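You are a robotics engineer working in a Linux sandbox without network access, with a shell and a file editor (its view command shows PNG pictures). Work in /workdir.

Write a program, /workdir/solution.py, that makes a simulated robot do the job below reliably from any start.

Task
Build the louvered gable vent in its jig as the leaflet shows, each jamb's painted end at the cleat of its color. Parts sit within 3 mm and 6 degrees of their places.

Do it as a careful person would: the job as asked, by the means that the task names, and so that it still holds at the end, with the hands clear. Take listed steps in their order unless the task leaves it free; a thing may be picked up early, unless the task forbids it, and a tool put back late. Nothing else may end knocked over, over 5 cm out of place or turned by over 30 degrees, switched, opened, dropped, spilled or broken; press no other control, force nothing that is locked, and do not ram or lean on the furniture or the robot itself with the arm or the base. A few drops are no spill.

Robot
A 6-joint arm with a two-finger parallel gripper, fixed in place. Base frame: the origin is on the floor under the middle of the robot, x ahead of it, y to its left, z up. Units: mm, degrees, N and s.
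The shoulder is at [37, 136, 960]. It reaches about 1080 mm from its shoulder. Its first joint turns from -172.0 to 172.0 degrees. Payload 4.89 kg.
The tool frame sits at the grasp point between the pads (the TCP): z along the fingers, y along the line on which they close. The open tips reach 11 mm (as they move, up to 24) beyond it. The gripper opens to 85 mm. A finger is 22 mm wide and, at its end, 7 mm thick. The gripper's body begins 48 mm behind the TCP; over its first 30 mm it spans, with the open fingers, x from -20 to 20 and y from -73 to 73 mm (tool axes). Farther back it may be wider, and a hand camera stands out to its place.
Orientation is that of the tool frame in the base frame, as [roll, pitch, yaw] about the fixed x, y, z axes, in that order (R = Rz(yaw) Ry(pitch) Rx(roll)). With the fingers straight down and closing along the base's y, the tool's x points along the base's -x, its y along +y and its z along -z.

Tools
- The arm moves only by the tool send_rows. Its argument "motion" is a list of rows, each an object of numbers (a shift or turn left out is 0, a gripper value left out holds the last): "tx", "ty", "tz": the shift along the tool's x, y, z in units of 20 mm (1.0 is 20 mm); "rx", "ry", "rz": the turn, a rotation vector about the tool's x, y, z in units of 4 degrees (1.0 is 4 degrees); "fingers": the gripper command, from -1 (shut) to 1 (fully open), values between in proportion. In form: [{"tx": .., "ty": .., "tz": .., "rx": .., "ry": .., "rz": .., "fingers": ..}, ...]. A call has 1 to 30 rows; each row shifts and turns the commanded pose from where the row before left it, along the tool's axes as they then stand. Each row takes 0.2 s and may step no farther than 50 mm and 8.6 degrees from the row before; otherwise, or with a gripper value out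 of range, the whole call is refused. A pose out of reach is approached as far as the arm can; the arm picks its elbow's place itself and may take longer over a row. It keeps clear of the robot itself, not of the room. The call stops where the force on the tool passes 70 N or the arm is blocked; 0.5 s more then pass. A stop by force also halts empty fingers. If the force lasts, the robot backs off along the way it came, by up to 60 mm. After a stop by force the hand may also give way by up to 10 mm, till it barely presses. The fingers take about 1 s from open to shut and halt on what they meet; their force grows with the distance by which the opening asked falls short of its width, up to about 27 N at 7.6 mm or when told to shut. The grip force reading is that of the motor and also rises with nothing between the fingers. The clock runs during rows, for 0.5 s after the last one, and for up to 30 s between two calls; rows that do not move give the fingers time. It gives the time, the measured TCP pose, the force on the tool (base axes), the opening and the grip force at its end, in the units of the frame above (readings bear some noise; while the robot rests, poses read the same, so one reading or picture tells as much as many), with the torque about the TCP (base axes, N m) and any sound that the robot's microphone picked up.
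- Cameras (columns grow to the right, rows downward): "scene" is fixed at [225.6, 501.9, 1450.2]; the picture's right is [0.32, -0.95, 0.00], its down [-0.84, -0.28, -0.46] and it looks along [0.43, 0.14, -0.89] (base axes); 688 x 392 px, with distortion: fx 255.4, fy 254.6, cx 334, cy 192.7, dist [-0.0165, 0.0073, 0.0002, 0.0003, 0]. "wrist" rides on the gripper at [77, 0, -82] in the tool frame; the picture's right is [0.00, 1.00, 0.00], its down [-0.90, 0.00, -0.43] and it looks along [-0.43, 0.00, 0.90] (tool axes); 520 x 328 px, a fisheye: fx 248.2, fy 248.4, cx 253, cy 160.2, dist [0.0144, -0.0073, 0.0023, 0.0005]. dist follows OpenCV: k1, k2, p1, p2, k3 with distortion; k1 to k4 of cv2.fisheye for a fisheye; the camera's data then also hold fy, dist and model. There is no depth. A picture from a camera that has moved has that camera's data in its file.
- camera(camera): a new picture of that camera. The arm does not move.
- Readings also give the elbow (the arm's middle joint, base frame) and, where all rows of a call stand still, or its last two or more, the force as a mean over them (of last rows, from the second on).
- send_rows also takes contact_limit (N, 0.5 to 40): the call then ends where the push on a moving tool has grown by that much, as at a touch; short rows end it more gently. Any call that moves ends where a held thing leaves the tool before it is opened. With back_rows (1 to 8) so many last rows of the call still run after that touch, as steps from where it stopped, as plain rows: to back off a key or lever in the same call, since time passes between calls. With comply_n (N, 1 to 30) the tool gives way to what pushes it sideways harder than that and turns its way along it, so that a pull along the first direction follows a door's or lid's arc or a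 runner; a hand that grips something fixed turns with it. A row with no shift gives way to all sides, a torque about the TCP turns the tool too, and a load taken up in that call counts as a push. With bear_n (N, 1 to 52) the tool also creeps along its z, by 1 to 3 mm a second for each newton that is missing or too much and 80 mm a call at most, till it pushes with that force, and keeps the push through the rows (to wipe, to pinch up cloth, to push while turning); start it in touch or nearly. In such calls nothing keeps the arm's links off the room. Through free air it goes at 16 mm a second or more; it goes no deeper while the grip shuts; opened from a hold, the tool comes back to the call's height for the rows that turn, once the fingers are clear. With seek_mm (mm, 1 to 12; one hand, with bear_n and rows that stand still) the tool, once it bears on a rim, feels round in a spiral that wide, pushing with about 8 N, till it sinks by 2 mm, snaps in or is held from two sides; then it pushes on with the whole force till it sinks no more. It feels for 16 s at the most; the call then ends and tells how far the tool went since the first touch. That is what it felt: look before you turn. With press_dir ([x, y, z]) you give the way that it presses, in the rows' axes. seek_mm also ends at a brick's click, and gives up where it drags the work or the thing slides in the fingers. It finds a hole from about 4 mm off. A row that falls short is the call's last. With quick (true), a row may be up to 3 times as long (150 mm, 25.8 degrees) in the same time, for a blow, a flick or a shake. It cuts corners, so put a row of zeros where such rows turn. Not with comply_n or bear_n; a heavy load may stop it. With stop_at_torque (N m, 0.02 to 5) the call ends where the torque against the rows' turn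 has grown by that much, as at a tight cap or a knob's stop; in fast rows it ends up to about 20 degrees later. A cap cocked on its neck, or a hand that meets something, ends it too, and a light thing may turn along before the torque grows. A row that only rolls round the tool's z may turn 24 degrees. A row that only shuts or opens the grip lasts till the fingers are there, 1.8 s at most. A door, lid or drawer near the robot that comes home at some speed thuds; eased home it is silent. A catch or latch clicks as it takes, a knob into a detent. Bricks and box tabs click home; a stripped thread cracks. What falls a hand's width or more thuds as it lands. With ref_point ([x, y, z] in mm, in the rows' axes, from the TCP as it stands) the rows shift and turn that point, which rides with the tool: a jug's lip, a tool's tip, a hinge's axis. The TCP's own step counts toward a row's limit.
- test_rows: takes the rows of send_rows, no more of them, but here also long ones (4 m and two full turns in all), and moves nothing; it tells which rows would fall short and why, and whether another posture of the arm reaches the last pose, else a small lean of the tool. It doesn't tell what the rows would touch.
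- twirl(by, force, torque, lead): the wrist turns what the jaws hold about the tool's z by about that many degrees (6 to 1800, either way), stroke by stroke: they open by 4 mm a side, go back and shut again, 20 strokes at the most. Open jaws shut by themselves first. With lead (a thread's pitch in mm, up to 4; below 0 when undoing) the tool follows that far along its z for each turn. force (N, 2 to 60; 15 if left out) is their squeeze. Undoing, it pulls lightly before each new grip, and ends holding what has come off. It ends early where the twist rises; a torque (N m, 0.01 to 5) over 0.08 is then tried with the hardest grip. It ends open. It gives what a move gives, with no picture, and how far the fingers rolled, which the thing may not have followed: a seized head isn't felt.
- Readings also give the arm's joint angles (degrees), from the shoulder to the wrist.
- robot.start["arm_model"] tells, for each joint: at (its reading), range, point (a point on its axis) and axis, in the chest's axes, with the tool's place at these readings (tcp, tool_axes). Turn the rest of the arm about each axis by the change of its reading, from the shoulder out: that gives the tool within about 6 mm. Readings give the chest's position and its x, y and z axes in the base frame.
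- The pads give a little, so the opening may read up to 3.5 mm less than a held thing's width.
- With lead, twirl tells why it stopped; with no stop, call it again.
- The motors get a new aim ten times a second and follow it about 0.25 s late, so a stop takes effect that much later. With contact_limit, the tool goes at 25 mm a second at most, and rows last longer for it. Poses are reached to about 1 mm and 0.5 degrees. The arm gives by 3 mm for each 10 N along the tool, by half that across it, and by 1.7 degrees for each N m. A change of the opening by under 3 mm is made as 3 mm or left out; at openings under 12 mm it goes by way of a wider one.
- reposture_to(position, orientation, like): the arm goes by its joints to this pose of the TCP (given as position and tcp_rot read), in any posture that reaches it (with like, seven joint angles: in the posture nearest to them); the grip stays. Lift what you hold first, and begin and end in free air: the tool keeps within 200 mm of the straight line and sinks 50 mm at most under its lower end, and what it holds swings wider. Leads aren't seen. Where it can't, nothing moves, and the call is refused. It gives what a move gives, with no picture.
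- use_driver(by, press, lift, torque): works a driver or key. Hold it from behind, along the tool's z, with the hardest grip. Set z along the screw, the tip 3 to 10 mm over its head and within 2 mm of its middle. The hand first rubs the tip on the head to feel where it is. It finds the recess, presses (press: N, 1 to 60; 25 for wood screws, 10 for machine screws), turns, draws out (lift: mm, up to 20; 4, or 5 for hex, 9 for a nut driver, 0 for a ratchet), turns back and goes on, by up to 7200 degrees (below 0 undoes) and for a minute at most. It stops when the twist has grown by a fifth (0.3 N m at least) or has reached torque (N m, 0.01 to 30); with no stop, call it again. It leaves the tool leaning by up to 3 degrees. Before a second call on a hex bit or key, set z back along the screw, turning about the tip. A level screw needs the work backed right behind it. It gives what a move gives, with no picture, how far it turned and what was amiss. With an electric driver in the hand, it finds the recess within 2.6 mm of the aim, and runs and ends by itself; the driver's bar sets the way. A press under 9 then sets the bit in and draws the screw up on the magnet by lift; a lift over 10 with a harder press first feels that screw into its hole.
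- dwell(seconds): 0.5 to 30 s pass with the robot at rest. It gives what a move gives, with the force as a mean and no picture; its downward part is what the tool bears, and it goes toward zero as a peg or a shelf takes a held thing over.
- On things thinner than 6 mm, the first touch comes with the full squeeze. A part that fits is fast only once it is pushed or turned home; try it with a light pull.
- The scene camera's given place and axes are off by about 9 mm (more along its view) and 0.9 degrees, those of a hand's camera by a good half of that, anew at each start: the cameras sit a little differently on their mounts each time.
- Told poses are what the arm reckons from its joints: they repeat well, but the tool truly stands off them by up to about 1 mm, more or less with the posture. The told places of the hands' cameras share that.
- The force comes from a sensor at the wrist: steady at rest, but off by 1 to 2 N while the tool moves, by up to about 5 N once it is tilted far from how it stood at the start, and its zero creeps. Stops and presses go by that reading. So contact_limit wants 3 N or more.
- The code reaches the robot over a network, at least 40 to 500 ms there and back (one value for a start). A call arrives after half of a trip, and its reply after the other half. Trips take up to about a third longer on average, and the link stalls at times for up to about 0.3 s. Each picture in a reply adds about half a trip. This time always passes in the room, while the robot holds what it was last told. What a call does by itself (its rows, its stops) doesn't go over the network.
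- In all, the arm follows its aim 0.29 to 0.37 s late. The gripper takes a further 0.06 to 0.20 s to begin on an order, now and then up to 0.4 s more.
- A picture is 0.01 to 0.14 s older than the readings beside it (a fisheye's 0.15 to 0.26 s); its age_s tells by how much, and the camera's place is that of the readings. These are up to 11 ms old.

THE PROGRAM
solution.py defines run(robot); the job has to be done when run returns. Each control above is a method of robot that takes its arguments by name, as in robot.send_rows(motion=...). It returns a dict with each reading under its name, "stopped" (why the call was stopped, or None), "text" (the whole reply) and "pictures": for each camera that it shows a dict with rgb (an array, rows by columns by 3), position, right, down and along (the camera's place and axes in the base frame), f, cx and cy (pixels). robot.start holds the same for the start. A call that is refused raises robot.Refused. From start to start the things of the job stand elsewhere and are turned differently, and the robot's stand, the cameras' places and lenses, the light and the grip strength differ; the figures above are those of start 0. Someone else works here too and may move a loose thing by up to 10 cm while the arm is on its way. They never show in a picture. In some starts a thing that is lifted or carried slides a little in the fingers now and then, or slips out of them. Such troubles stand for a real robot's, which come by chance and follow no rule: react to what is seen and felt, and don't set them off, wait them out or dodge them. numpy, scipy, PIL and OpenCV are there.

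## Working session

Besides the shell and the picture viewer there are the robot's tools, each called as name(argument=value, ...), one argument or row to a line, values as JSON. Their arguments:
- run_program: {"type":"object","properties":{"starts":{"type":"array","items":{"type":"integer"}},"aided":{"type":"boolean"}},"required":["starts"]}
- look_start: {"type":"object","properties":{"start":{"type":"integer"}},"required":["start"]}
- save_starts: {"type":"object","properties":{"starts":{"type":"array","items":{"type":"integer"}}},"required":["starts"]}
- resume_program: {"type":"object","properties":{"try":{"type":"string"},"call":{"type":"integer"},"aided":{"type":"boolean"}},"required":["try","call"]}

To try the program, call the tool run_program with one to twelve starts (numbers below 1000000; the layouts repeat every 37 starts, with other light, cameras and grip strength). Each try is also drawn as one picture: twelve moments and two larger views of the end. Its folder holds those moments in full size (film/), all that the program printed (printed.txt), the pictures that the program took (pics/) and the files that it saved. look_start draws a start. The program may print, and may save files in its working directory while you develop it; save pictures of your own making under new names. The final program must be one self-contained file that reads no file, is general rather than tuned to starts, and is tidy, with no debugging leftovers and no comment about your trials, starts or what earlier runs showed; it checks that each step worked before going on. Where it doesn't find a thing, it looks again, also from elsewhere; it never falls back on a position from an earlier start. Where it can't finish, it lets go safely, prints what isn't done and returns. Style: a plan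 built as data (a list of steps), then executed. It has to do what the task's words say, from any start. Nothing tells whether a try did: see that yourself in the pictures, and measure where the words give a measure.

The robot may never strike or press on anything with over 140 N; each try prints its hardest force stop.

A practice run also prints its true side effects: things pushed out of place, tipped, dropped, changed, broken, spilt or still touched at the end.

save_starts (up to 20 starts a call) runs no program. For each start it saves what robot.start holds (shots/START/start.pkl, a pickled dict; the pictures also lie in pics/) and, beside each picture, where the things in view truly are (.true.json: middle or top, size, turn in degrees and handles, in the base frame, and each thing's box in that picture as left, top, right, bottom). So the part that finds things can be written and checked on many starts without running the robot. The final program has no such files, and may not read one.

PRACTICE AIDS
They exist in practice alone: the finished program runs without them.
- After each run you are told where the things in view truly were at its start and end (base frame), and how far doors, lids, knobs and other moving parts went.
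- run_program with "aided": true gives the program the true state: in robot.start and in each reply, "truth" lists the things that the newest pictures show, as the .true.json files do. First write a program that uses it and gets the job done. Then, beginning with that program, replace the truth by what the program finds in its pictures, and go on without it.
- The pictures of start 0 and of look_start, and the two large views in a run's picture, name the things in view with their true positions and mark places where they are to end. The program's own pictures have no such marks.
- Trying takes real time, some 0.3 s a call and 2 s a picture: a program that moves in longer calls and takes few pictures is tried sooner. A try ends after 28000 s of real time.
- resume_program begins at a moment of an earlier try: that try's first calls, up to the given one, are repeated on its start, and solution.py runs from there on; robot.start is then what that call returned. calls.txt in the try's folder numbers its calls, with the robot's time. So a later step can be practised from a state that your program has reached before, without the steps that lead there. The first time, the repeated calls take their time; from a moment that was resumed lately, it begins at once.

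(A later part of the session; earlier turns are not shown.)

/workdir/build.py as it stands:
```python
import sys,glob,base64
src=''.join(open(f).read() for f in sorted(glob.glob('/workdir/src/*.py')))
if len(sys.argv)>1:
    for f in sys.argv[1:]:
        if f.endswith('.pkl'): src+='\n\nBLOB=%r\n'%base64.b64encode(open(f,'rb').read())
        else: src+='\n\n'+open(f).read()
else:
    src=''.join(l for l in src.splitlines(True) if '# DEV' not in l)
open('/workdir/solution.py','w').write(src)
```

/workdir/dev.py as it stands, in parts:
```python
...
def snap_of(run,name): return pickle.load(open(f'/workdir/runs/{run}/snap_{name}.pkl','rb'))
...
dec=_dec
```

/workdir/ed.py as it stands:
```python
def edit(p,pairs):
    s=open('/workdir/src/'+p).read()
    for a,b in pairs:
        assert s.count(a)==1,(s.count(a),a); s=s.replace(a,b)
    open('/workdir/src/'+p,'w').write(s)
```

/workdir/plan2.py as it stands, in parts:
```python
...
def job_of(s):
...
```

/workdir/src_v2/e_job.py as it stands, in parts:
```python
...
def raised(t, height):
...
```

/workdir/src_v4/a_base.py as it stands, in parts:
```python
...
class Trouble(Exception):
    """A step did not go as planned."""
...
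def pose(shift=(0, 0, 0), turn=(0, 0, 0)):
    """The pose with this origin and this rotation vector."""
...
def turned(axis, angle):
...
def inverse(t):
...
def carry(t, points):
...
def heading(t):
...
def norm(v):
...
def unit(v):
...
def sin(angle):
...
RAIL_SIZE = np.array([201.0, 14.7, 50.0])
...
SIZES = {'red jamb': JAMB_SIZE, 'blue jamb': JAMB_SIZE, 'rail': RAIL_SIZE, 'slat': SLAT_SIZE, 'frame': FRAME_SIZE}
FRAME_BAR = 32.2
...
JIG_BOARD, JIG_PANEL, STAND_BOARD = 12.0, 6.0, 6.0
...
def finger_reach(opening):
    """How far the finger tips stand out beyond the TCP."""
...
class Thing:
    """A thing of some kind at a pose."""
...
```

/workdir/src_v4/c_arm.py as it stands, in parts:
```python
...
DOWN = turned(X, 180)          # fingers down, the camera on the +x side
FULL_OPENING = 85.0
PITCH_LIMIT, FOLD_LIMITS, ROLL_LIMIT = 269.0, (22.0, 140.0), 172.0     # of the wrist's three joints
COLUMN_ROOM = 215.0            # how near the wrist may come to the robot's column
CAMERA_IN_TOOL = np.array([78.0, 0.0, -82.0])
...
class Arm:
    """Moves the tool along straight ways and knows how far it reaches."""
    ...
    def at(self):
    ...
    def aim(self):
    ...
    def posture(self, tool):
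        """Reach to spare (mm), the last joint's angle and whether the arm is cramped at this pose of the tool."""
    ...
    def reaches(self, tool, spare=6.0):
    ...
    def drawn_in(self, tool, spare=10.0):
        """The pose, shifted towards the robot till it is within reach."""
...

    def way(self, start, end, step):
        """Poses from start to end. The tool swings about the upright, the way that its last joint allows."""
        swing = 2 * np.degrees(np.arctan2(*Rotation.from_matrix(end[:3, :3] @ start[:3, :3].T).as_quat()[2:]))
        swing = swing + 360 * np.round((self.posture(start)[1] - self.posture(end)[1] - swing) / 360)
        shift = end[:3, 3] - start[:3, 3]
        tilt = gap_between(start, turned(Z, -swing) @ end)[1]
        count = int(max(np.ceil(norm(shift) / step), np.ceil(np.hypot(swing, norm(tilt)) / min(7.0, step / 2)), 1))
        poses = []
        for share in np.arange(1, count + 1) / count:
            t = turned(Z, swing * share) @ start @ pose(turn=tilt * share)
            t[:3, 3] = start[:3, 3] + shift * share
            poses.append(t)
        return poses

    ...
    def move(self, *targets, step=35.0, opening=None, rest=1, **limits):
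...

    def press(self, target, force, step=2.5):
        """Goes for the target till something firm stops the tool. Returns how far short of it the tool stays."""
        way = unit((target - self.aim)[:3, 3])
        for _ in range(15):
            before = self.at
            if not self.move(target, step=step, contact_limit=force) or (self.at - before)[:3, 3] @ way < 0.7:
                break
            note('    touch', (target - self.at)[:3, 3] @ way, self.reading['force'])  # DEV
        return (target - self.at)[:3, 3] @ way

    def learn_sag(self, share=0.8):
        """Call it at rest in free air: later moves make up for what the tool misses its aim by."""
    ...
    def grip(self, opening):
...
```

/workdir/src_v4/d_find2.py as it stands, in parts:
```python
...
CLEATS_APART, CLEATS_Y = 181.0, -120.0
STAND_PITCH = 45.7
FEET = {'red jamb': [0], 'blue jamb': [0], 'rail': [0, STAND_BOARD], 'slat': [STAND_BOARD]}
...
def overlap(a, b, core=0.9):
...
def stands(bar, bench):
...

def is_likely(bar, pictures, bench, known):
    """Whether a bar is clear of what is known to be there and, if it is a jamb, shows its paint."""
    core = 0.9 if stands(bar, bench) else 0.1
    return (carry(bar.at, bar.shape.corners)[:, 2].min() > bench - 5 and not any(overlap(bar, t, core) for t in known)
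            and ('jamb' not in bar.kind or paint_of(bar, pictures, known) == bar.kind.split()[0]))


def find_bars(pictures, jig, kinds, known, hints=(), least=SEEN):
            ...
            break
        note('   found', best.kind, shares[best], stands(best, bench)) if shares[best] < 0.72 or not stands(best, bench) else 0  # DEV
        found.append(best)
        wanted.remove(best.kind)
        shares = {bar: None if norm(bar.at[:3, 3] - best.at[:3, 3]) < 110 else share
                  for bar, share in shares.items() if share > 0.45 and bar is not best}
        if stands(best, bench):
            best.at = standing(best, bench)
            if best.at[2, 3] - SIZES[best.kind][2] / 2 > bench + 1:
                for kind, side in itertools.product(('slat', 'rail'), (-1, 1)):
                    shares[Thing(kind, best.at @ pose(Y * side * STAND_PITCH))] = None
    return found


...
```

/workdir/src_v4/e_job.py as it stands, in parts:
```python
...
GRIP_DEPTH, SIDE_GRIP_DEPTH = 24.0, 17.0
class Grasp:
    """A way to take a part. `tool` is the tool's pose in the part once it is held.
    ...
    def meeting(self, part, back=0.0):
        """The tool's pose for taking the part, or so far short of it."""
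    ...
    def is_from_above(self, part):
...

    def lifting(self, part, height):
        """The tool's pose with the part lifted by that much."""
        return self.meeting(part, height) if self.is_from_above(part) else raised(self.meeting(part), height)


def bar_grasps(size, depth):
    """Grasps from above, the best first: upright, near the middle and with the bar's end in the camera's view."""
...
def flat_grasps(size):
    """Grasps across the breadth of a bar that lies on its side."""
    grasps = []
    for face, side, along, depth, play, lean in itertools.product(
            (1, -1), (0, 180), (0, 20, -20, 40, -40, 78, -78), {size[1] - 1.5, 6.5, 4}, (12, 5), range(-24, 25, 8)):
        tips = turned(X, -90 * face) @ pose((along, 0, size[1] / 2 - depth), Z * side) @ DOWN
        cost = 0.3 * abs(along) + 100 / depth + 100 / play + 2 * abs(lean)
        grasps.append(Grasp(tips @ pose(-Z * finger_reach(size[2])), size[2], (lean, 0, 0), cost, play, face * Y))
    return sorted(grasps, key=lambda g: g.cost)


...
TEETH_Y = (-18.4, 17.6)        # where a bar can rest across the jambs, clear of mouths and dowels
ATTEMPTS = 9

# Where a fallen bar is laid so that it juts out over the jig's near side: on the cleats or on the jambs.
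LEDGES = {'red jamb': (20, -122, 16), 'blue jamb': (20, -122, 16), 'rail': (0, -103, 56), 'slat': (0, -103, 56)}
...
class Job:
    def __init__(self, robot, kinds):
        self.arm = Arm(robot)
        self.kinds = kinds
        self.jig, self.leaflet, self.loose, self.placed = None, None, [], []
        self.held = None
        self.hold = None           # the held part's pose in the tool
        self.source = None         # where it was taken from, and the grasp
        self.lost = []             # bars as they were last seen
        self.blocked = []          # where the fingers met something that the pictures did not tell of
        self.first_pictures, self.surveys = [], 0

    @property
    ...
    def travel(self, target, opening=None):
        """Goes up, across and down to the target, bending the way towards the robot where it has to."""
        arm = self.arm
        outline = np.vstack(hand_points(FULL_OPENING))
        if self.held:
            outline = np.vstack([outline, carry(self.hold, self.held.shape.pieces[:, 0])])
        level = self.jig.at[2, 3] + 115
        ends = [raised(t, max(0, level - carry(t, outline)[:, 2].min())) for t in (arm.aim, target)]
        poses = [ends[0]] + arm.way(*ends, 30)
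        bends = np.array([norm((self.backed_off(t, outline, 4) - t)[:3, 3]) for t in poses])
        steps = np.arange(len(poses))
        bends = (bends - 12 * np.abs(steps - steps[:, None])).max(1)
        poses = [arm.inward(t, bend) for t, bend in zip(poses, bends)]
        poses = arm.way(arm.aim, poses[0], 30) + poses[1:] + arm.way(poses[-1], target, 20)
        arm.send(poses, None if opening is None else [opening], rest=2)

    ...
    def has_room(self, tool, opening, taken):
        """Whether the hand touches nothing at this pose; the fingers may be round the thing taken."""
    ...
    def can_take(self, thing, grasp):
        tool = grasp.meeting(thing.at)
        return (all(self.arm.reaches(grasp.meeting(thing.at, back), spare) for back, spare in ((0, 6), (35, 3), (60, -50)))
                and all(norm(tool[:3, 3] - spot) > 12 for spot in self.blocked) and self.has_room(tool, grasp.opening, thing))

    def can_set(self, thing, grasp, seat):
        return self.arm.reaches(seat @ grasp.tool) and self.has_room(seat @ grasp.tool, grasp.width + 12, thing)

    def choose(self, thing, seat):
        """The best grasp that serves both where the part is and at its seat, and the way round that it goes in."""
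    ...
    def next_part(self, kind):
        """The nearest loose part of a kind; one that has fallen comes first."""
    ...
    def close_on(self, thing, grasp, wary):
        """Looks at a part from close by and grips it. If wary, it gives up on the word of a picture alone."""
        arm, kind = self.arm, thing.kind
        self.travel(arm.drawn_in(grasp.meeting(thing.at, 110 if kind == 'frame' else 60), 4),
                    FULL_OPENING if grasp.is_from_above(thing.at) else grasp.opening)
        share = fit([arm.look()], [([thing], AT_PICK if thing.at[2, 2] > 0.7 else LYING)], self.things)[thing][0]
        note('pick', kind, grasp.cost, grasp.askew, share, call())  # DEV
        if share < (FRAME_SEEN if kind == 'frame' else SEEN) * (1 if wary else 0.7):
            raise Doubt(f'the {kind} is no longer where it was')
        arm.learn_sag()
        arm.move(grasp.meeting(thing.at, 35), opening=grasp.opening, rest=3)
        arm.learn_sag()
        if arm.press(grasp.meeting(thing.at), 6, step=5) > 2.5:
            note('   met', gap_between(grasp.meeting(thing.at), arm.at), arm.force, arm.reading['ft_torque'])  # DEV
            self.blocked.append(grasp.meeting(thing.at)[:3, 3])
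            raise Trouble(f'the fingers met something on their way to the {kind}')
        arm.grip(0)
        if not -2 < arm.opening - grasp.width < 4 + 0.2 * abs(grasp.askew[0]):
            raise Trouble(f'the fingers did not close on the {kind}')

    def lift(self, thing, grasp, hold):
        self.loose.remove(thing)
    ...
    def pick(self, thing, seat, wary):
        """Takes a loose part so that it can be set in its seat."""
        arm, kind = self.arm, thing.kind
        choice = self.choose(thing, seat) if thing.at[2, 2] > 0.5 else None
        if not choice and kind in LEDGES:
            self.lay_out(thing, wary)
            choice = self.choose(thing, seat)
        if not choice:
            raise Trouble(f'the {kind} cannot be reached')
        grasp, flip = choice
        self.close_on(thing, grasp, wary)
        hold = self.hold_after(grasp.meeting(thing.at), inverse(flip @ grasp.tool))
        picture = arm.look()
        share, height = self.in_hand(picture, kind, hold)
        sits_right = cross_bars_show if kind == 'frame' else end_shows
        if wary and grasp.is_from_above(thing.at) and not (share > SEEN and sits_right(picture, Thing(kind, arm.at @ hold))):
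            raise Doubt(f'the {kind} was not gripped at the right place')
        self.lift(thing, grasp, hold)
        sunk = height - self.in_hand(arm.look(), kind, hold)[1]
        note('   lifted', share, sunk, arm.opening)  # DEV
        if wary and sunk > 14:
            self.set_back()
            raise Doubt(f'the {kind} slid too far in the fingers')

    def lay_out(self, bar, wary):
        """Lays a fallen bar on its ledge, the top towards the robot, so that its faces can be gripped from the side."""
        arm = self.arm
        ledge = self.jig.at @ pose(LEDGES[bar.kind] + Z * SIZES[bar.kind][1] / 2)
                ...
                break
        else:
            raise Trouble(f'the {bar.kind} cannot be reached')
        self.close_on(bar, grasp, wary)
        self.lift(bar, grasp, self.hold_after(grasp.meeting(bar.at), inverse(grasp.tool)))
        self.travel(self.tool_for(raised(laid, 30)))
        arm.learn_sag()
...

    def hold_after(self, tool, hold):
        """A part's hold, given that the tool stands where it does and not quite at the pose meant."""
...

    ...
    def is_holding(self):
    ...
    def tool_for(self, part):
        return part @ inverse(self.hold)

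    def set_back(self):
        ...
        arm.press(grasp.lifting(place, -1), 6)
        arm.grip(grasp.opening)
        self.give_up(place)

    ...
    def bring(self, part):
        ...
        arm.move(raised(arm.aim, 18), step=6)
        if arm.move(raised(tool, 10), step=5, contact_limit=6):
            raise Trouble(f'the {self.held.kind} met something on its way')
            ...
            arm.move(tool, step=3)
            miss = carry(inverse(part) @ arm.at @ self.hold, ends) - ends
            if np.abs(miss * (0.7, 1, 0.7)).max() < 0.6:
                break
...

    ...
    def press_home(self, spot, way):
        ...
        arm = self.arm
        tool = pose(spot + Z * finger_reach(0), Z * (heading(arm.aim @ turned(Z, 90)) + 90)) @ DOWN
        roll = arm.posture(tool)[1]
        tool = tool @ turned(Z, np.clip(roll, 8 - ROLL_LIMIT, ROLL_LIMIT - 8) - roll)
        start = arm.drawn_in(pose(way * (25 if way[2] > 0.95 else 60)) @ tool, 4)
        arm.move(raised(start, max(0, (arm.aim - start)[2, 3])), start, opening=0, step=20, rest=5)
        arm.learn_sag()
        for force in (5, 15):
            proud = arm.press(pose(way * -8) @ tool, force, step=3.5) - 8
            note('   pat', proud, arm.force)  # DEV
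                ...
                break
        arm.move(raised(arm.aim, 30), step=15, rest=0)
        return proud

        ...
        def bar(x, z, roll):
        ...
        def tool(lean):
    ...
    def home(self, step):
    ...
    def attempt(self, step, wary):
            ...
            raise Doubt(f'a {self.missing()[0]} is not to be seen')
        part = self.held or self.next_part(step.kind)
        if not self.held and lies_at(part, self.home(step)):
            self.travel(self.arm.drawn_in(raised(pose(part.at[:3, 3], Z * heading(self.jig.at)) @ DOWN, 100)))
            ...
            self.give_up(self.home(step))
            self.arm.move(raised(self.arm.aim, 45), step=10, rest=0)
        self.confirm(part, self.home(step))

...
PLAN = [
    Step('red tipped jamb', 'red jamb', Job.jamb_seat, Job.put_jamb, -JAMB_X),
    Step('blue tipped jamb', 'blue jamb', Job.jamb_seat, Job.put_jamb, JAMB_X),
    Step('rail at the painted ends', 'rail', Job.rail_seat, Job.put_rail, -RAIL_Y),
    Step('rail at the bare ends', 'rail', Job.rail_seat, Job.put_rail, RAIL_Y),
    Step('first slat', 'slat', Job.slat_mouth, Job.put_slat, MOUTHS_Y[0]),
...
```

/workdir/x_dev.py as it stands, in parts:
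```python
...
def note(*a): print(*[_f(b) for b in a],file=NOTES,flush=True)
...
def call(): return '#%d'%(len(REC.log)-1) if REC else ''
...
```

```bash
cd /workdir && cat > t4.py <<'E'
from ed import edit
edit('c_arm.py',[("COLUMN_ROOM = 215.0","COLUMN_ROOM = 242.0")])
edit('e_job.py',[
("""{size[1] - 1.5, 6.5, 4}, (12, 5)""","""{size[1] - 1.5, 13, 6.5, 4.5}, (12, 5)"""),
("100 / depth + 100 / play + 2 * abs(lean)\n        grasps.append(Grasp(tips @ pose(-Z * finger_reach(size[2])), size[2], (lean, 0, 0), cost, play, face * Y))",
 "250 / depth + 100 / play + 2 * abs(lean)\n        if depth - size[2] / 2 * abs(sin(lean)) > 4:\n            grasps.append(Grasp(tips @ pose(-Z * finger_reach(size[2])), size[2], (lean, 0, 0), cost, play, face * Y))"),
("range(-24, 25, 8)","range(-16, 17, 8)"),
("""    def lifting(self, part, height):""","""    def standoff(self, part):
        \"\"\"The tool's pose for a look at the part from close by.\"\"\"
        return self.meeting(part, 110 if self.width == FRAME_BAR else 60 if self.is_from_above(part) else 35)

    def lifting(self, part, height):"""),
("""        return (all(self.arm.reaches(grasp.meeting(thing.at, back), spare) for back, spare in ((0, 6), (35, 3), (60, -50)))
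""","""        return (self.arm.reaches(tool) and self.arm.reaches(grasp.meeting(thing.at, 35), 3)
"""),
("""        self.travel(arm.drawn_in(grasp.meeting(thing.at, 110 if kind == 'frame' else 60), 4),
                    FULL_OPENING if grasp.is_from_above(thing.at) else grasp.opening)
""","""        self.travel(arm.drawn_in(grasp.standoff(thing.at), 4), FULL_OPENING if grasp.is_from_above(thing.at) else grasp.opening)
"""),
("""        if arm.press(grasp.meeting(thing.at), 6, step=5) > 2.5:
""","""        self.blocked.append(grasp.meeting(thing.at)[:3, 3])
        if arm.press(grasp.meeting(thing.at), 6, step=5) > 2.5:
"""),
("""            self.blocked.append(grasp.meeting(thing.at)[:3, 3])
            raise Trouble(f'the fingers met""","""            raise Trouble(f'the fingers met"""),
("""            raise Trouble(f'the fingers did not close on the {kind}')
""","""            raise Trouble(f'the fingers did not close on the {kind}')
        self.blocked.pop()
"""),
("""        else:
            raise Trouble(f'the {bar.kind} cannot be reached')
""","""        else:
            self.shove(bar)
            raise Trouble(f'the {bar.kind} could not be gripped where it lay')
"""),
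("""    def hold_after(self, tool, hold):""","""    def shoves(self, bar):
        \"\"\"Free ways (start and end of the shut hand) to push a bar by one of its faces, the farthest face first.\"\"\"
        outward = (bar.at[:3, 3] - self.arm.hub) * (1, 1, 0)
        faces = np.vstack([np.diag(SIZES[bar.kind] / side) for side in (2, -2)]) @ bar.at[:3, :3].T
        for face in sorted((f for f in faces if abs(unit(f)[2]) < 0.7), key=lambda f: -unit(f) @ outward):
            way = -unit(face * (1, 1, 0))
            moved = Thing(bar.kind, pose(way * SHOVE) @ bar.at)
            if (any(overlap(moved, t, 0.1) for t in self.things if t is not bar)
                    or carry(inverse(self.jig.at), moved.at[:3, 3])[1] < CLEATS_Y):
                continue
            tips = pose(bar.at[:3, 3] + face, Z * np.degrees(np.arctan2(outward[1], outward[0]))) @ DOWN
            for tilt in range(0, 51, 10):
                start = pose(Z * 8 * sin(tilt) - way * 32) @ tips @ turned(Y, tilt) @ pose(-Z * finger_reach(0))
                end = pose(way * (SHOVE + 22)) @ start
                if all(self.arm.reaches(t) and self.has_room(t, 0, bar) for t in (raised(start, 30), start, end)):
                    yield start, end

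    def shove(self, bar):
        \"\"\"Pushes a bar that is hemmed in or too far away by a little.\"\"\"
        start, end = next(self.shoves(bar), (None, None))
        if start is None:
            raise Trouble(f'the {bar.kind} cannot be reached')
        self.travel(raised(start, 30), 0)
        self.arm.learn_sag()
        short = self.arm.press(start, 4, step=5)
        rest = (  # DEV
        self.arm.press(raised(end, short + 1 if short > 2 else 0), 6, step=5)
        )  # DEV
        note('   shove', short, rest, self.arm.force, call())  # DEV

    def hold_after(self, tool, hold):"""),
("""ATTEMPTS = 9
""","""ATTEMPTS, SHOVE = 12, 45.0
"""),
("""        arm = self.arm
        if self.is_holding():
            arm.move(arm.drawn_in(raised(arm.aim, 60)), step=8)""","""        arm = self.arm
        arm.command = pose(arm.sag) @ arm.at
        if self.is_holding():
            arm.move(arm.drawn_in(raised(arm.aim, 60)), step=8)"""),
])
E
python t4.py; cat >> dev.py <<'E'
def job_at(run,name):
    d=snap_of(run,name); job=Job.__new__(Job); arm=job.arm=Arm.__new__(Arm); arm.__dict__.update(d.pop('arm'))
    job.__dict__.update({k:dec(v) for k,v in d.items()}); return job
E
cat > t3.py <<'E'
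from dev import *
for run,c in (('029_start9','237'),('029_start13','209'),('029_start20','262'),('029_start20','297'),('029_start17','332'),('028_start3','268'),('028_start1','241')):
    job=job_at(run,c); bar=[t for t in job.loose if t.kind!='frame' and not stands(t,740)][0]
    g=next((g for g in flat_grasps(SIZES[bar.kind]) if g.is_from_above(bar.at) and job.can_take(bar,g)),None)
    J=inverse(job.jig.at)
    print(run,c,(J@bar.at)[:3,3].round(),g and (round(g.cost),g.tool[:3,3].round(),g.askew[0]),[((J@a)[:3,3].round(),(J@b)[:3,3].round(),(J@a)[:3,2].round(2)) for a,b in job.shoves(bar)][:1])
E
export OMP_NUM_THREADS=1; python t3.py;  (python t2.py 0 > o0.txt &  python t2.py 1 > o1.txt; wait); sort -n o0.txt o1.txt | grep "NONE\|c1[2-9][0-9]"
```

```text
029_start9 237 [344. 101.  19.] None [(array([475.,  89.,  42.]), array([409.,  95.,  42.]), array([ 0., -0., -1.]))]
029_start13 209 [333.  48.  18.] None [(array([465.,  31.,  41.]), array([398.,  39.,  41.]), array([-0.,  0., -1.]))]
029_start20 262 [323. 217.  -4.] None [(array([450., 230.,  18.]), array([384., 216.,  18.]), array([ 0.14,  0.63, -0.77]))]
029_start20 297 [322. 242.  -5.] None []
029_start17 332 [ 31. -55.  44.] (51, array([-78.,  11.,   0.]), np.float64(0.0)) [(array([  30., -113.,   69.]), array([ 31., -46.,  68.]), array([-0., -0., -1.]))]
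028_start3 268 [ 347. -113.   16.] (72, array([40., 11.,  0.]), np.float64(16.0)) [(array([ 479., -128.,   40.]), array([ 413., -121.,   40.]), array([-0.,  0., -1.]))]
028_start1 241 [350. 238.  -5.] (44, array([  0., -15.,   0.]), np.float64(-8.0)) [(array([480., 220.,  20.]), array([413., 225.,  20.]), array([ 0.1 ,  0.33, -0.94]))]
9 ['c121 t40 [-32   0] r14', 'c112 t40 [-24  -5] r-87', 'c49 t45 [-8  0] r-89', 'c49 t45 [-8  0] r-89']
13 ['c162 t45 [-28   5] r2', 'c112 t40 [-24  -5] r-77', 'c69 t29 [-16   0] r-87', 'c69 t29 [-16   0] r-87']
14 ['c162 t45 [-28   5] r2', 'c112 t40 [-24  -5] r-77', 'c69 t29 [-16   0] r-87', 'c69 t29 [-16   0] r-87']
17 ['c122 t45 [-28   5] r-9', 'c122 t45 [-28  -5] r-80', 'c69 t40 [-16   0] r-88', 'c76 t45 [-8 -9] r-75']
33 ['c85 t0 [-24   0] r81', 'c85 t0 [-24   0] r-101', 'NONE', 'c18 t19 [0 0] r-90']
34 ['NONE', 'NONE', 'c79 t14 [-16   0] r98', 'c79 t14 [-16   0] r98']
36 ['c122 t45 [-28   5] r10', 'c109 t29 [-28   0] r-91', 'c45 t40 [-8  0] r-88', 'c45 t40 [-8  0] r-88']
```

look_start(
  start=33,
)

```text
time: 0.0
position: [302.3, 393.1, 1006.6]
tcp_rot: [179.9, 0.1, -180.0]
force: [0.0, 0.0, 0.0]
ft_torque: [0.0, 0.0, 0.0]
finger_gap: 85.3
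finger_force: 0.2
joint angles: [41.5, -3.5, 0.0, 113.8, 110.3, 90.0, 41.4]
elbow: [35.8, -12.1, 1383.9]
chest position: [-0.2, -0.1, 959.9]
chest axes: [[1.0, -0.0005, 0.0], [0.0005, 1.0, 0.0], [0.0, 0.0, 1.0]]
pictures: runs/030_start33/pics/000_scene.png, runs/030_start33/pics/000_wrist.png
```

```bash
cd /workdir && cat > t3.py <<'E'
from plan2 import *
job=job_of(33); J=inverse(job.jig.at); arm=job.arm
print('hub',carry(J,arm.hub).round(),'leaflet',(J@job.leaflet.at)[:3,3].round(),heading(J@job.leaflet.at))
for t in job.loose: print(t.kind,(J@t.at)[:3,3].round(),round(heading(J@t.at)),round(norm((t.at[:3,3]-arm.hub)[:2])),[round(arm.posture(raised(t.at@pose(X*a),25)@DOWN)[0]) for a in (-80,0,80)])
print('far seat',arm.posture(job.jig.at@pose((0,92,56))@DOWN)[0])
E
OMP_NUM_THREADS=1 python t3.py
```

```text
hub [ -28. -830.  208.] leaflet [  0. 252. -12.] -1.9999999999999938
red jamb [-155.    2.   16.] 86 842 [161, 82, 4]
blue jamb [146.  67.  16.] 100 913 [85, 10, -65]
slat [332. -89.  20.] -3 824 [128, 100, 65]
slat [336. -43.  20.] -3 867 [83, 57, 24]
slat [337.   3.  20.] -3 909 [39, 14, -18]
slat [341.  49.  20.] -3 953 [-6, -30, -60]
rail [ 165. -162.   13.] -172 695 [194, 231, 260]
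rail [346. 141.  19.] -3 1040 [-96, -118, -145]
frame [-326.  -38.   -4.] 97 846 [158, 80, 1]
far seat -0.2452109895148169
```

View /workdir/runs/030_start33/pics/000_scene.png

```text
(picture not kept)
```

```bash
cd /workdir && cat > t3.py <<'E'
from plan2 import *
job=job_of(33); arm=job.arm
for st in PLAN[:3]:
    t=job.next_part(st.kind); job.loose.remove(t); t.at=job.home(st); job.placed.append(t)
st=PLAN[3]; t=job.next_part('rail'); seat=st.seat(job,st.at)
G=bar_grasps(RAIL_SIZE,24)
d=lambda g:(round(g.cost),round(np.degrees(np.arcsin(g.tool[0,2]))),round(carry(g.tool,Z*24)[0]),g.askew[[0,2]].tolist(),round(arm.posture(g.meeting(t.at))[0]),round(arm.posture(g.meeting(t.at))[1]))
print('take',[d(g) for g in G if job.can_take(t,g)][:6])
print('set',[d(g) for g in G if not g.askew.any() and (job.can_set(t,g,seat) or job.can_set(t,g,seat@turned(Z,180)))][:40])
for tilt in (0,30,45,55,65,75):
    print(tilt,[[round(arm.posture(t.at@pose((a,0,1))@turned(X,l)@DOWN@turned(Y,tilt)@pose(-Z*24))[0]) for l in (0,4,8)] for a in (0,-40,-70)], 'seat',[round(arm.posture(seat@pose((0,0,1),Z*s)@DOWN@turned(Y,tilt)@pose(-Z*24))[0]) for s in (0,180)])
E
OMP_NUM_THREADS=1 python t3.py
```

```text
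take [(105, 0, -54, [28.0, 0.0], 7, 67), (105, 0, -24, [32.0, 0.0], 10, 66), (110, 15, -75, [24.0, 0.0], 9, 72), (110, 15, -45, [28.0, 0.0], 14, 71), (111, 0, -68, [28.0, 0.0], 11, 68), (111, 0, -38, [32.0, 0.0], 14, 67)]
set []
0 [[-118, -100, -82], [-106, -88, -70], [-98, -80, -62]] seat [0, 0]
30 [[-83, -68, -54], [-76, -61, -46], [-71, -56, -42]] seat [-3, -14]
45 [[-75, -64, -54], [-70, -59, -48], [-67, -55, -44]] seat [-9, -27]
55 [[-76, -68, -61], [-71, -63, -55], [-68, -60, -52]] seat [-15, -40]
65 [[-83, -78, -74], [-77, -72, -68], [-74, -69, -64]] seat [-22, -59]
75 [[-102, -101, -100], [-93, -92, -91], [-88, -86, -85]] seat [-33, -85]
```

```bash
cd /workdir && cat > t4.py <<'E'
from ed import edit
edit('c_arm.py',[("""    def way(self, start, end, step):""","""    def leaned(self, tool, pivot):
        \"\"\"The pose, leaned about the pivot towards the robot by as few degrees as bring it within reach.\"\"\"
        axis = unit(np.cross(pivot - self.hub, Z))
        leans = (pose(pivot, axis * angle) @ pose(-pivot) @ tool for angle in np.arange(0, 10, 0.25))
        return next((t for t in leans if self.posture(t)[0] > 4), tool)

    def way(self, start, end, step):""")])
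edit('d_find2.py',[("""def is_likely(""","""def is_in_stand(thing, bench):
    return thing.kind in FEET and stands(thing, bench) and thing.at[2, 3] - SIZES[thing.kind][2] / 2 > bench + STAND_BOARD / 2


def is_likely("""),
("""            if best.at[2, 3] - SIZES[best.kind][2] / 2 > bench + 1:
                for kind, side in itertools.product(('slat', 'rail'), (-1, 1)):
                    shares[Thing(kind, best.at @ pose(Y * side * STAND_PITCH))] = None
""","""        if is_in_stand(best, bench):
            for kind, side in itertools.product(('slat', 'rail'), (-1, 1)):
                shares[Thing(kind, best.at @ pose(Y * side * STAND_PITCH))] = None
""")])
edit('e_job.py',[
("""            for tilt in range(0, 51, 10):
                start = pose(Z * 8 * sin(tilt) - way * 32) @ tips @ turned(Y, tilt) @ pose(-Z * finger_reach(0))
                end = pose(way * (SHOVE + 22)) @ start
""","""            for behind, tilt in itertools.product((30, -20), range(0, 61, 10)):
                start = pose(Z * 8 * sin(tilt) - way * behind) @ tips @ turned(Y, tilt) @ pose(-Z * finger_reach(0))
                end = pose(way * (SHOVE + max(behind - 10, 0))) @ start
"""),
("to push a bar by one of its faces, the farthest face first.","to push a bar from behind or to drag it by its top."),
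("raised(end, short + 1 if short > 2 else 0)","raised(end, short - 1 if short > 2 else 0)"),
("""        return self.arm.reaches(seat @ grasp.tool) and""","""        return self.arm.reaches(seat @ grasp.tool, -3) and"""),
("""        return part @ inverse(self.hold)
""","""        return self.arm.leaned(part @ inverse(self.hold), carry(part, -Z * SIZES[self.held.kind] / 2))
"""),
("""            miss = carry(inverse(part) @ arm.at @ self.hold, ends) - ends
""","""            miss = carry(inverse(tool @ self.hold) @ arm.at @ self.hold, ends) - ends
"""),
("if arm.move(raised(tool, 10), step=5, contact_limit=6):","if arm.move(self.tool_for(raised(part, 10)), step=5, contact_limit=6):"),
("""        start = arm.drawn_in(pose(way * (25 if way[2] > 0.95 else 60)) @ tool, 4)
        arm.move(raised(start, max(0, (arm.aim - start)[2, 3])), start, opening=0, step=20, rest=5)
""","""        start, end = (arm.leaned(pose(way * off) @ tool, spot + way * off) for off in (25 if way[2] > 0.95 else 60, -8))
        arm.move(arm.drawn_in(raised(start, max(0, (arm.aim - start)[2, 3])), 3), start, opening=0, step=20, rest=5)
"""),
("arm.press(pose(way * -8) @ tool, force, step=3.5) - 8","arm.press(end, force, step=3.5) - 8"),
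("""        arm.move(raised(arm.aim, 30), step=15, rest=0)
""","""        arm.rise(30, step=15)
"""),
("""            self.arm.move(raised(self.arm.aim, 45), step=10, rest=0)
""","""            self.arm.rise(45, step=10)
"""),
("""        choice = self.choose(thing, seat) if thing.at[2, 2] > 0.5 else None
        if not choice and kind in LEDGES:
""","""        choice = self.choose(thing, seat) if thing.at[2, 2] > 0.5 else None
        if is_in_stand(thing, self.bench) and not (choice and abs(choice[0].askew[0]) < 10):
            self.slide_stand(STAND_PULL * thing.at[:3, 1] * np.sign(thing.at[:3, 1] @ (arm.hub - thing.at[:3, 3])), wary)
            choice = self.choose(thing, seat)
        if not choice and kind in LEDGES:
"""),
("""    def lay_out(self, bar, wary):""","""    def slide_stand(self, shift, wary):
        \"\"\"Slides the stand, by the nearest bar in it, till it is so far from its own place.\"\"\"
        arm = self.arm
        bars = [t for t in self.loose if is_in_stand(t, self.bench)]
        if not bars or norm(shift - self.stand_shift) < 10:
            return
        bar = min(bars, key=lambda t: norm(t.at[:3, 3] - arm.hub))
        choice = self.choose(bar, pose(shift - self.stand_shift) @ bar.at)
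        if not choice:
            raise Trouble('the stand cannot be reached')
        self.close_on(bar, choice[0], wary)
        before = arm.at
        arm.move(pose(shift - self.stand_shift) @ arm.aim, step=5, contact_limit=15)
        moved = (arm.at - before)[:3, 3] * (1, 1, 0)
        self.stand_shift = self.stand_shift + moved
        note('   stand', moved, arm.force, call())  # DEV
        for t in bars:
            t.at = pose(moved) @ t.at
        arm.grip(choice[0].opening)

    def lay_out(self, bar, wary):"""),
("""        self.first_pictures, self.surveys = [], 0
""","""        self.stand_shift = np.zeros(3)
        self.first_pictures, self.surveys = [], 0
"""),
("""ATTEMPTS, SHOVE = 12, 45.0
""","""ATTEMPTS = 12
SHOVE, STAND_PULL = 45.0, 120.0      # how far a bar, or the stand, is moved if a bar cannot be gripped
"""),
("""        part = self.held or self.next_part(step.kind)
""","""        if step.kind != 'rail' and not self.held:
            self.slide_stand(np.zeros(3), wary)
        part = self.held or self.next_part(step.kind)
"""),
])
edit('c_arm.py',[("""    def press(self, target""","""    def rise(self, height, step):
        self.move(self.leaned(raised(self.aim, height), self.aim[:3, 3] + Z * (height - 24)), step=step, rest=0)

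    def press(self, target""")])
E
python t4.py; cat > t3.py <<'E'
from plan2 import *
job=job_of(33); arm=job.arm
for st in PLAN[:3]:
    t=job.next_part(st.kind); job.loose.remove(t); t.at=job.home(st); job.placed.append(t)
st=PLAN[3]; t=job.next_part('rail'); seat=st.seat(job,st.at); at=t.at
d=lambda g:(round(g.cost),round(np.degrees(np.arcsin(g.tool[0,2]))),round(carry(g.tool,Z*24)[0]),g.askew[[0,2]].tolist(),round(arm.posture(g.meeting(t.at))[0]),round(arm.posture(g.meeting(t.at))[1]))
job.loose=[t]
for pull in (80,90,100,110,120,130):
    t.at=pose(pull*at[:3,1]*np.sign(at[:3,1]@(arm.hub-at[:3,3])))@at; c=job.choose(t,seat); print(pull,c and d(c[0]))
job=job_at('029_start20','297'); bar=[t for t in job.loose if t.kind!='frame' and not stands(t,740)][0];J=inverse(job.jig.at)
print([((J@a)[:3,3].round(),(J@b)[:3,3].round(),(J@a)[:3,2].round(2)) for a,b in job.shoves(bar)][:1])
for s in range(37):
    job=job_of(s); J=inverse(job.jig.at)
    print(s,sorted([(int(round((J@t.at)[1,3])),int(job.arm.posture(raised(t.at,25)@DOWN)[0])) for t in job.loose if is_in_stand(t,740)])[::-1][0],min(int((J@t.at)[1,3]) for t in job.loose),end=' | ')
E
OMP_NUM_THREADS=1 python t3.py;  OMP_NUM_THREADS=1 python plan2.py | grep rail | cut -c1-200
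```

```text
80 (33, 30, 16, [4.0, 0.0], 7, -114)
90 (33, 30, 16, [4.0, 0.0], 16, -114)
100 (21, 30, 16, [0.0, 0.0], 12, -114)
110 (19, 20, 22, [0.0, 0.0], 10, -116)
120 (15, 0, -38, [0.0, 0.0], 9, 63)
130 (9, 0, -24, [0.0, 0.0], 14, 62)
[]
0 (58, 69) -124 | 1 (49, 174) -134 | 2 (48, 84) -135 | 3 (103, 126) -125 | 4 (41, 130) -139 | 5 (183, -3) -40 | 6 (105, 50) -123 | 7 (31, 147) -152 | 8 (87, 98) -139 | 9 (111, 36) -117 | 10 (60, 9) -124 | 11 (146, 52) -82 | 12 (75, 138) -154 | 13 (77, 147) -151 | 14 (92, 128) -137 | 15 (80, 9) -131 | 16 (131, 25) -98 | 17 (110, 87) -111 | 18 (91, 44) -132 | 19 (118, 84) -157 | 20 (6, 121) -120 | 21 (66, 66) -114 | 22 (78, 150) -150 | 23 (106, 150) -120 | 24 (51, 124) -178 | 25 (112, 37) -118 | 26 (194, -30) -32 | 27 (87, 65) -141 | 28 (101, 53) -127 | 29 (52, 117) -129 | 30 (156, 40) -73 | 31 (120, -27) -99 | 32 (129, -7) -89 | 33 (141, -117) -162 | 34 (112, 206) -117 | 35 (27, 29) -155 | 36 (149, 41) -88 | 0 rail c39 tilt40 al3 [4 0]
2 blue jamb c25 tilt0 al33 [4 0]; rail c67 tilt14 al-66 [12  0]
4 red jamb c40 tilt0 al-33 [-4  5]; rail c21 tilt-29 al-3 [0 0]
6 red jamb c40 tilt0 al-33 [0 9]; rail c21 tilt-29 al-3 [0 0]
7 rail c18 tilt19 al13 [0 0]
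10 rail c57 tilt0 al23 [-16   0]
20 rail c33 tilt0 al23 [8 0]; rail c33 tilt-40 al11 [-4  0]
21 rail c57 tilt0 al23 [16  0]
26 rail c33 tilt0 al-23 [8 0]
31 rail c18 tilt19 al13 [0 0]
32 rail c21 tilt0 al23 [4 0]
33 rail c105 tilt0 al-53 [28  0]; PAT rail at the bare ends; slat c21 tilt40 al-11 [0 0]; PAT fourth slat
35 rail c115 tilt14 al-66 [-28   0]
```

```bash
cd /workdir && cat > t4.py <<'E'
from ed import edit
edit('c_arm.py',[("""    def leaned(self, tool, pivot):""","""    def unwound(self, tool):
        \"\"\"The pose, rolled about the tool's axis if the last joint is near its limit.\"\"\"
        roll = self.posture(tool)[1]
        return tool @ turned(Z, np.clip(roll, 8 - ROLL_LIMIT, ROLL_LIMIT - 8) - roll)

    def leaned(self, tool, pivot):""")])
edit('e_job.py',[
("""        tool = pose(spot + Z * finger_reach(0), Z * (heading(arm.aim @ turned(Z, 90)) + 90)) @ DOWN
        roll = arm.posture(tool)[1]
        tool = tool @ turned(Z, np.clip(roll, 8 - ROLL_LIMIT, ROLL_LIMIT - 8) - roll)
""","""        tool = arm.unwound(pose(spot + Z * finger_reach(0), Z * (heading(arm.aim @ turned(Z, 90)) + 90)) @ DOWN)
"""),
("""                start = pose(Z * 8 * sin(tilt) - way * behind) @ tips @ turned(Y, tilt) @ pose(-Z * finger_reach(0))
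""","""                tool = self.arm.unwound(tips @ turned(Y, tilt) @ pose(-Z * finger_reach(0)))
                start = pose(Z * 8 * sin(tilt) - way * behind) @ tool
"""),
("45.0, 120.0","45.0, 100.0"),
("        if is_in_stand(thing, self.bench) and not (choice","        if kind == 'rail' and is_in_stand(thing, self.bench) and not (choice")])
E
python t4.py; cat > t3.py <<'E'
from plan2 import *
for c in ('262','297'):
    job=job_at('029_start20',c); bar=[t for t in job.loose if t.kind!='frame' and not stands(t,740)][0];J=inverse(job.jig.at)
    print([((J@a)[:3,3].round(),(J@b)[:3,3].round(),(J@a)[:3,2].round(2)) for a,b in job.shoves(bar)][:1])
E
OMP_NUM_THREADS=1 python t3.py; OMP_NUM_THREADS=1 python cases.py runs/029_* >/dev/null; python build.py x_dev.py x_t.py
```

```text
[(array([321., 214.,  21.]), array([330., 170.,  21.]), array([ 0.08,  0.33, -0.94]))]
[(array([319., 235.,  19.]), array([324., 190.,  19.]), array([ 0.11,  0.49, -0.87]))]
```

run_program(
  starts=[33,107],
  aided=true,
)

```text
start 33: the program ran to its end; ended at 1338 s after 496 calls; force stops 0; side effects: none; picture: runs/031_start33/film.png
truly, at the start (base frame, mm): red tipped jamb middle [497.0, 719.0, 773.0], turned -44.0 degrees; blue tipped jamb middle [769.0, 575.0, 773.0], turned -30.0 degrees; louver slat middle [812.0, 336.0, 772.0], turned -43.0 degrees; louver slat middle [844.0, 369.0, 772.0], turned -43.0 degrees; louver slat middle [875.0, 403.0, 772.0], turned -43.0 degrees; louver slat middle [907.0, 436.0, 772.0], turned -43.0 degrees; thick frame rail middle [637.0, 387.0, 765.0], turned 148.0 degrees; thick frame rail middle [970.0, 503.0, 771.0], turned -43.0 degrees; face frame middle [340.0, 798.0, 747.0], turned 57.0 degrees
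truly, at the end (base frame, mm): red tipped jamb middle [524.0, 675.0, 785.0], turned -40.0 degrees; blue tipped jamb middle [678.0, 544.0, 785.0], turned -40.0 degrees; louver slat middle [743.0, 263.0, 772.0], turned -43.0 degrees; louver slat middle [776.0, 297.0, 772.0], turned -43.0 degrees; louver slat middle [807.0, 331.0, 772.0], turned -43.0 degrees; louver slat middle [839.0, 364.0, 772.0], turned -43.0 degrees; thick frame rail middle [542.0, 540.0, 783.0], turned 140.0 degrees; thick frame rail middle [661.0, 680.0, 783.0], turned -40.0 degrees; face frame middle [340.0, 798.0, 747.0], turned 57.0 degrees; slat stand middle [823.0, 347.0, 751.0], turned -43.0 degrees
rail at the painted ends: the rail does not go down
first slat: the stand cannot be reached
first slat: the stand cannot be reached
first slat: the stand cannot be reached
first slat: the stand cannot be reached
first slat: the stand cannot be reached
first slat: the stand cannot be reached
first slat: the stand cannot be reached
first slat: the stand cannot be reached
first slat: the stand cannot be reached
first slat: the stand cannot be reached
first slat: the stand cannot be reached
first slat: the stand cannot be reached
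Stopped: given up after 12 attempts.
Not done: first slat, second slat, third slat, fourth slat, face frame.

start 107: the program ran to its end; ended at 1384 s after 541 calls; force stops 0; side effects: none; picture: runs/031_start107/film.png
truly, at the start (base frame, mm): red tipped jamb middle [497.0, 719.0, 773.0], turned -44.0 degrees; blue tipped jamb middle [769.0, 575.0, 773.0], turned -30.0 degrees; louver slat middle [812.0, 336.0, 772.0], turned -43.0 degrees; louver slat middle [844.0, 369.0, 772.0], turned -43.0 degrees; louver slat middle [875.0, 403.0, 772.0], turned -43.0 degrees; louver slat middle [907.0, 436.0, 772.0], turned -43.0 degrees; thick frame rail middle [637.0, 387.0, 765.0], turned 148.0 degrees; thick frame rail middle [970.0, 503.0, 771.0], turned -43.0 degrees; face frame middle [340.0, 798.0, 747.0], turned 57.0 degrees
truly, at the end (base frame, mm): red tipped jamb middle [524.0, 675.0, 785.0], turned -40.0 degrees; blue tipped jamb middle [678.0, 544.0, 785.0], turned -40.0 degrees; louver slat middle [744.0, 263.0, 772.0], turned -43.0 degrees; louver slat middle [777.0, 297.0, 772.0], turned -43.0 degrees; louver slat middle [808.0, 331.0, 772.0], turned -43.0 degrees; louver slat middle [839.0, 365.0, 772.0], turned -43.0 degrees; thick frame rail middle [542.0, 539.0, 783.0], turned 139.0 degrees; thick frame rail middle [661.0, 679.0, 783.0], turned -41.0 degrees; face frame middle [340.0, 798.0, 747.0], turned 57.0 degrees; slat stand middle [824.0, 348.0, 751.0], turned -43.0 degrees
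rail at the painted ends: the rail is no longer where it was
rail at the painted ends: the arm stopped in row 6: the held thing left the tool; the commanded pose is now the measured one
first slat: the stand cannot be reached
first slat: the stand cannot be reached
first slat: the stand cannot be reached
first slat: the stand cannot be reached
first slat: the stand cannot be reached
first slat: the stand cannot be reached
first slat: the stand cannot be reached
first slat: the stand cannot be reached
first slat: the stand cannot be reached
first slat: the stand cannot be reached
first slat: the stand cannot be reached
first slat: the stand cannot be reached
Stopped: given up after 12 attempts.
Not done: first slat, second slat, third slat, fourth slat, face frame.
```

```bash
cd /workdir && cat > t4.py <<'E'
from ed import edit
edit('e_job.py',[
("""        arm = self.arm
        bars = [t for t in self.loose if is_in_stand(t, self.bench)]
        if not bars or norm(shift - self.stand_shift) < 10:
            return
        bar = min(bars, key=lambda t: norm(t.at[:3, 3] - arm.hub))
        choice = self.choose(bar, pose(shift - self.stand_shift) @ bar.at)
        if not choice:
            raise Trouble('the stand cannot be reached')
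        self.close_on(bar, choice[0], wary)
        before = arm.at
        arm.move(pose(shift - self.stand_shift) @ arm.aim, step=5, contact_limit=15)
""","""        arm, way = self.arm, pose(shift - self.stand_shift)
        bars = [t for t in self.loose if is_in_stand(t, self.bench)]
        if not bars or norm(way[:3, 3]) < 10:
            return
        bar = min(bars, key=lambda t: norm(t.at[:3, 3] - arm.hub))
        for grasp in bar_grasps(SIZES[bar.kind], GRIP_DEPTH):
            if self.can_take(bar, grasp) and arm.reaches(way @ grasp.meeting(bar.at)):
                break
        else:
            raise Trouble('the stand cannot be reached')
        self.close_on(bar, grasp, wary)
        before = arm.at
        arm.move(way @ arm.aim, step=5, contact_limit=15)
"""),
("arm.grip(choice[0].opening)","arm.grip(grasp.opening)")])
E
python t4.py; for s in 33 107; do awk '/^pick rail/{on=1} /stand cannot/{exit} on' runs/031_start$s/notes.txt | grep -v "touch\|   end\|lifted" | cut -c1-170; echo; done
```

```text
pick rail 9.40 (0.00 0.00 0.00) 0.92 #75
 settle 1.55 (-0.40 0.10 1.00)
 check (0.89 17.8) ((-0.75 -0.44 0.02) (0.02 -0.01 -0.04)) jig (0.22 0.09 0.44) TRUE (0.95 -0.42 -0.22) tilt 0 #89
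   bring 1 0.44
  enter ((-1.35 -0.10 0.80) (-1.35 0.25 0.12)) (-3.45 -0.57 0.10) (-0.05 -0.00 0.07)
  enter ((-1.83 0.33 1.60) (-1.83 0.68 0.22)) (-5.29 -2.27 1.80) (0.01 0.23 0.06)
   lower 17.2 (-3.20 1.30 1.10)
   lower 17.2 (-3.70 1.70 1.60)
TROUBLE the rail does not go down #101 14.9
 settle 17.1 (0.40 0.10 1.00)
 check (0.83 17.9) ((2.11 0.07 0.01) (-0.00 -0.01 -0.08)) jig (-0.06 0.01 -0.09) TRUE (0.69 0.20 -0.65) tilt 0 #111
   bring 5 0.73
  enter ((-0.22 -0.07 -1.01) (-0.22 0.38 -1.34)) (0.22 0.05 -0.50) (-0.11 0.04 0.06)
   lower 0.29 (-1.20 -0.50 6.70)
   pat -0.25 (0.00 0.20 0.90)
 placed (0.97 33.0) (-0.49 -91.7 31.0) TRUE (1.78 0.15 -0.23) tilt 0 #138
pick slat 9.40 (0.00 0.00 0.00) 0.84 #141
   stand (-68.8 -72.3 0.00) (1.30 1.40 0.20) #145
pick rail 21.2 (0.00 0.00 0.00) 0.77 #149
 settle -0.47 (-0.60 0.20 0.60)
 check (0.75 16.0) ((-0.12 -0.54 0.01) (0.03 -0.00 -0.04)) jig (0.07 0.11 0.30) TRUE (0.29 0.24 -0.15) tilt 0 #159
   bring 4 0.42
   lower -0.18 (-0.60 -0.60 4.50)
   pat -0.23 (0.40 -0.10 -0.10)
 placed (0.95 29.0) (-0.69 92.4 31.0) TRUE (0.67 0.34 -0.11) tilt 0 #183

pick rail 9.40 (0.00 0.00 0.00) 0.46 #96
TROUBLE the rail is no longer where it was #96 85.3
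   found slat 0.71 True
   found slat 0.70 True
survey () () #124
pick rail 9.40 (0.00 0.00 0.00) 0.82 #126
TROUBLE the arm stopped in row 6: the held thing left the tool; the commanded pose is now the measured one #131 0.00
survey () () #159
pick rail 9.40 (0.00 0.00 0.00) 0.84 #161
 settle 2.34 (0.10 0.20 0.20)
 check (0.93 15.0) ((-0.47 -0.24 0.03) (0.01 -0.01 -0.05)) jig (0.16 0.18 0.16) TRUE (0.61 -0.28 -0.23) tilt 0 #175
   bring 0 0.29
   lower -0.28 (-1.50 -1.20 6.80)
   pat -1.32 (-0.30 0.30 1.20)
 placed (0.98 36.9) (0.63 -92.7 31.0) TRUE (-0.83 0.78 -0.12) tilt 0 #191
pick slat 9.40 (0.00 0.00 0.00) 0.80 #194
   stand (-68.3 -72.4 -0.00) (0.50 1.50 0.90) #198
pick rail 21.2 (0.00 0.00 0.00) 0.76 #202
 settle 0.61 (0.40 -0.30 0.30)
 check (0.90 16.0) ((0.97 -0.40 0.02) (0.02 -0.01 -0.04)) jig (-0.55 0.10 0.35) TRUE (0.46 0.36 0.13) tilt 0 #212
   bring 0 0.50
   lower -0.35 (0.10 0.70 2.20)
   pat -0.61 (-0.20 0.30 1.40)
 placed (0.83 51.0) (0.93 91.9 31.0) TRUE (-0.64 0.11 0.20) tilt 0 #228
```

```bash
cd /workdir && python build.py x_dev.py x_drop.py; rm -rf src_v4; cp -r src src_v4
```

```text
(no output)
```

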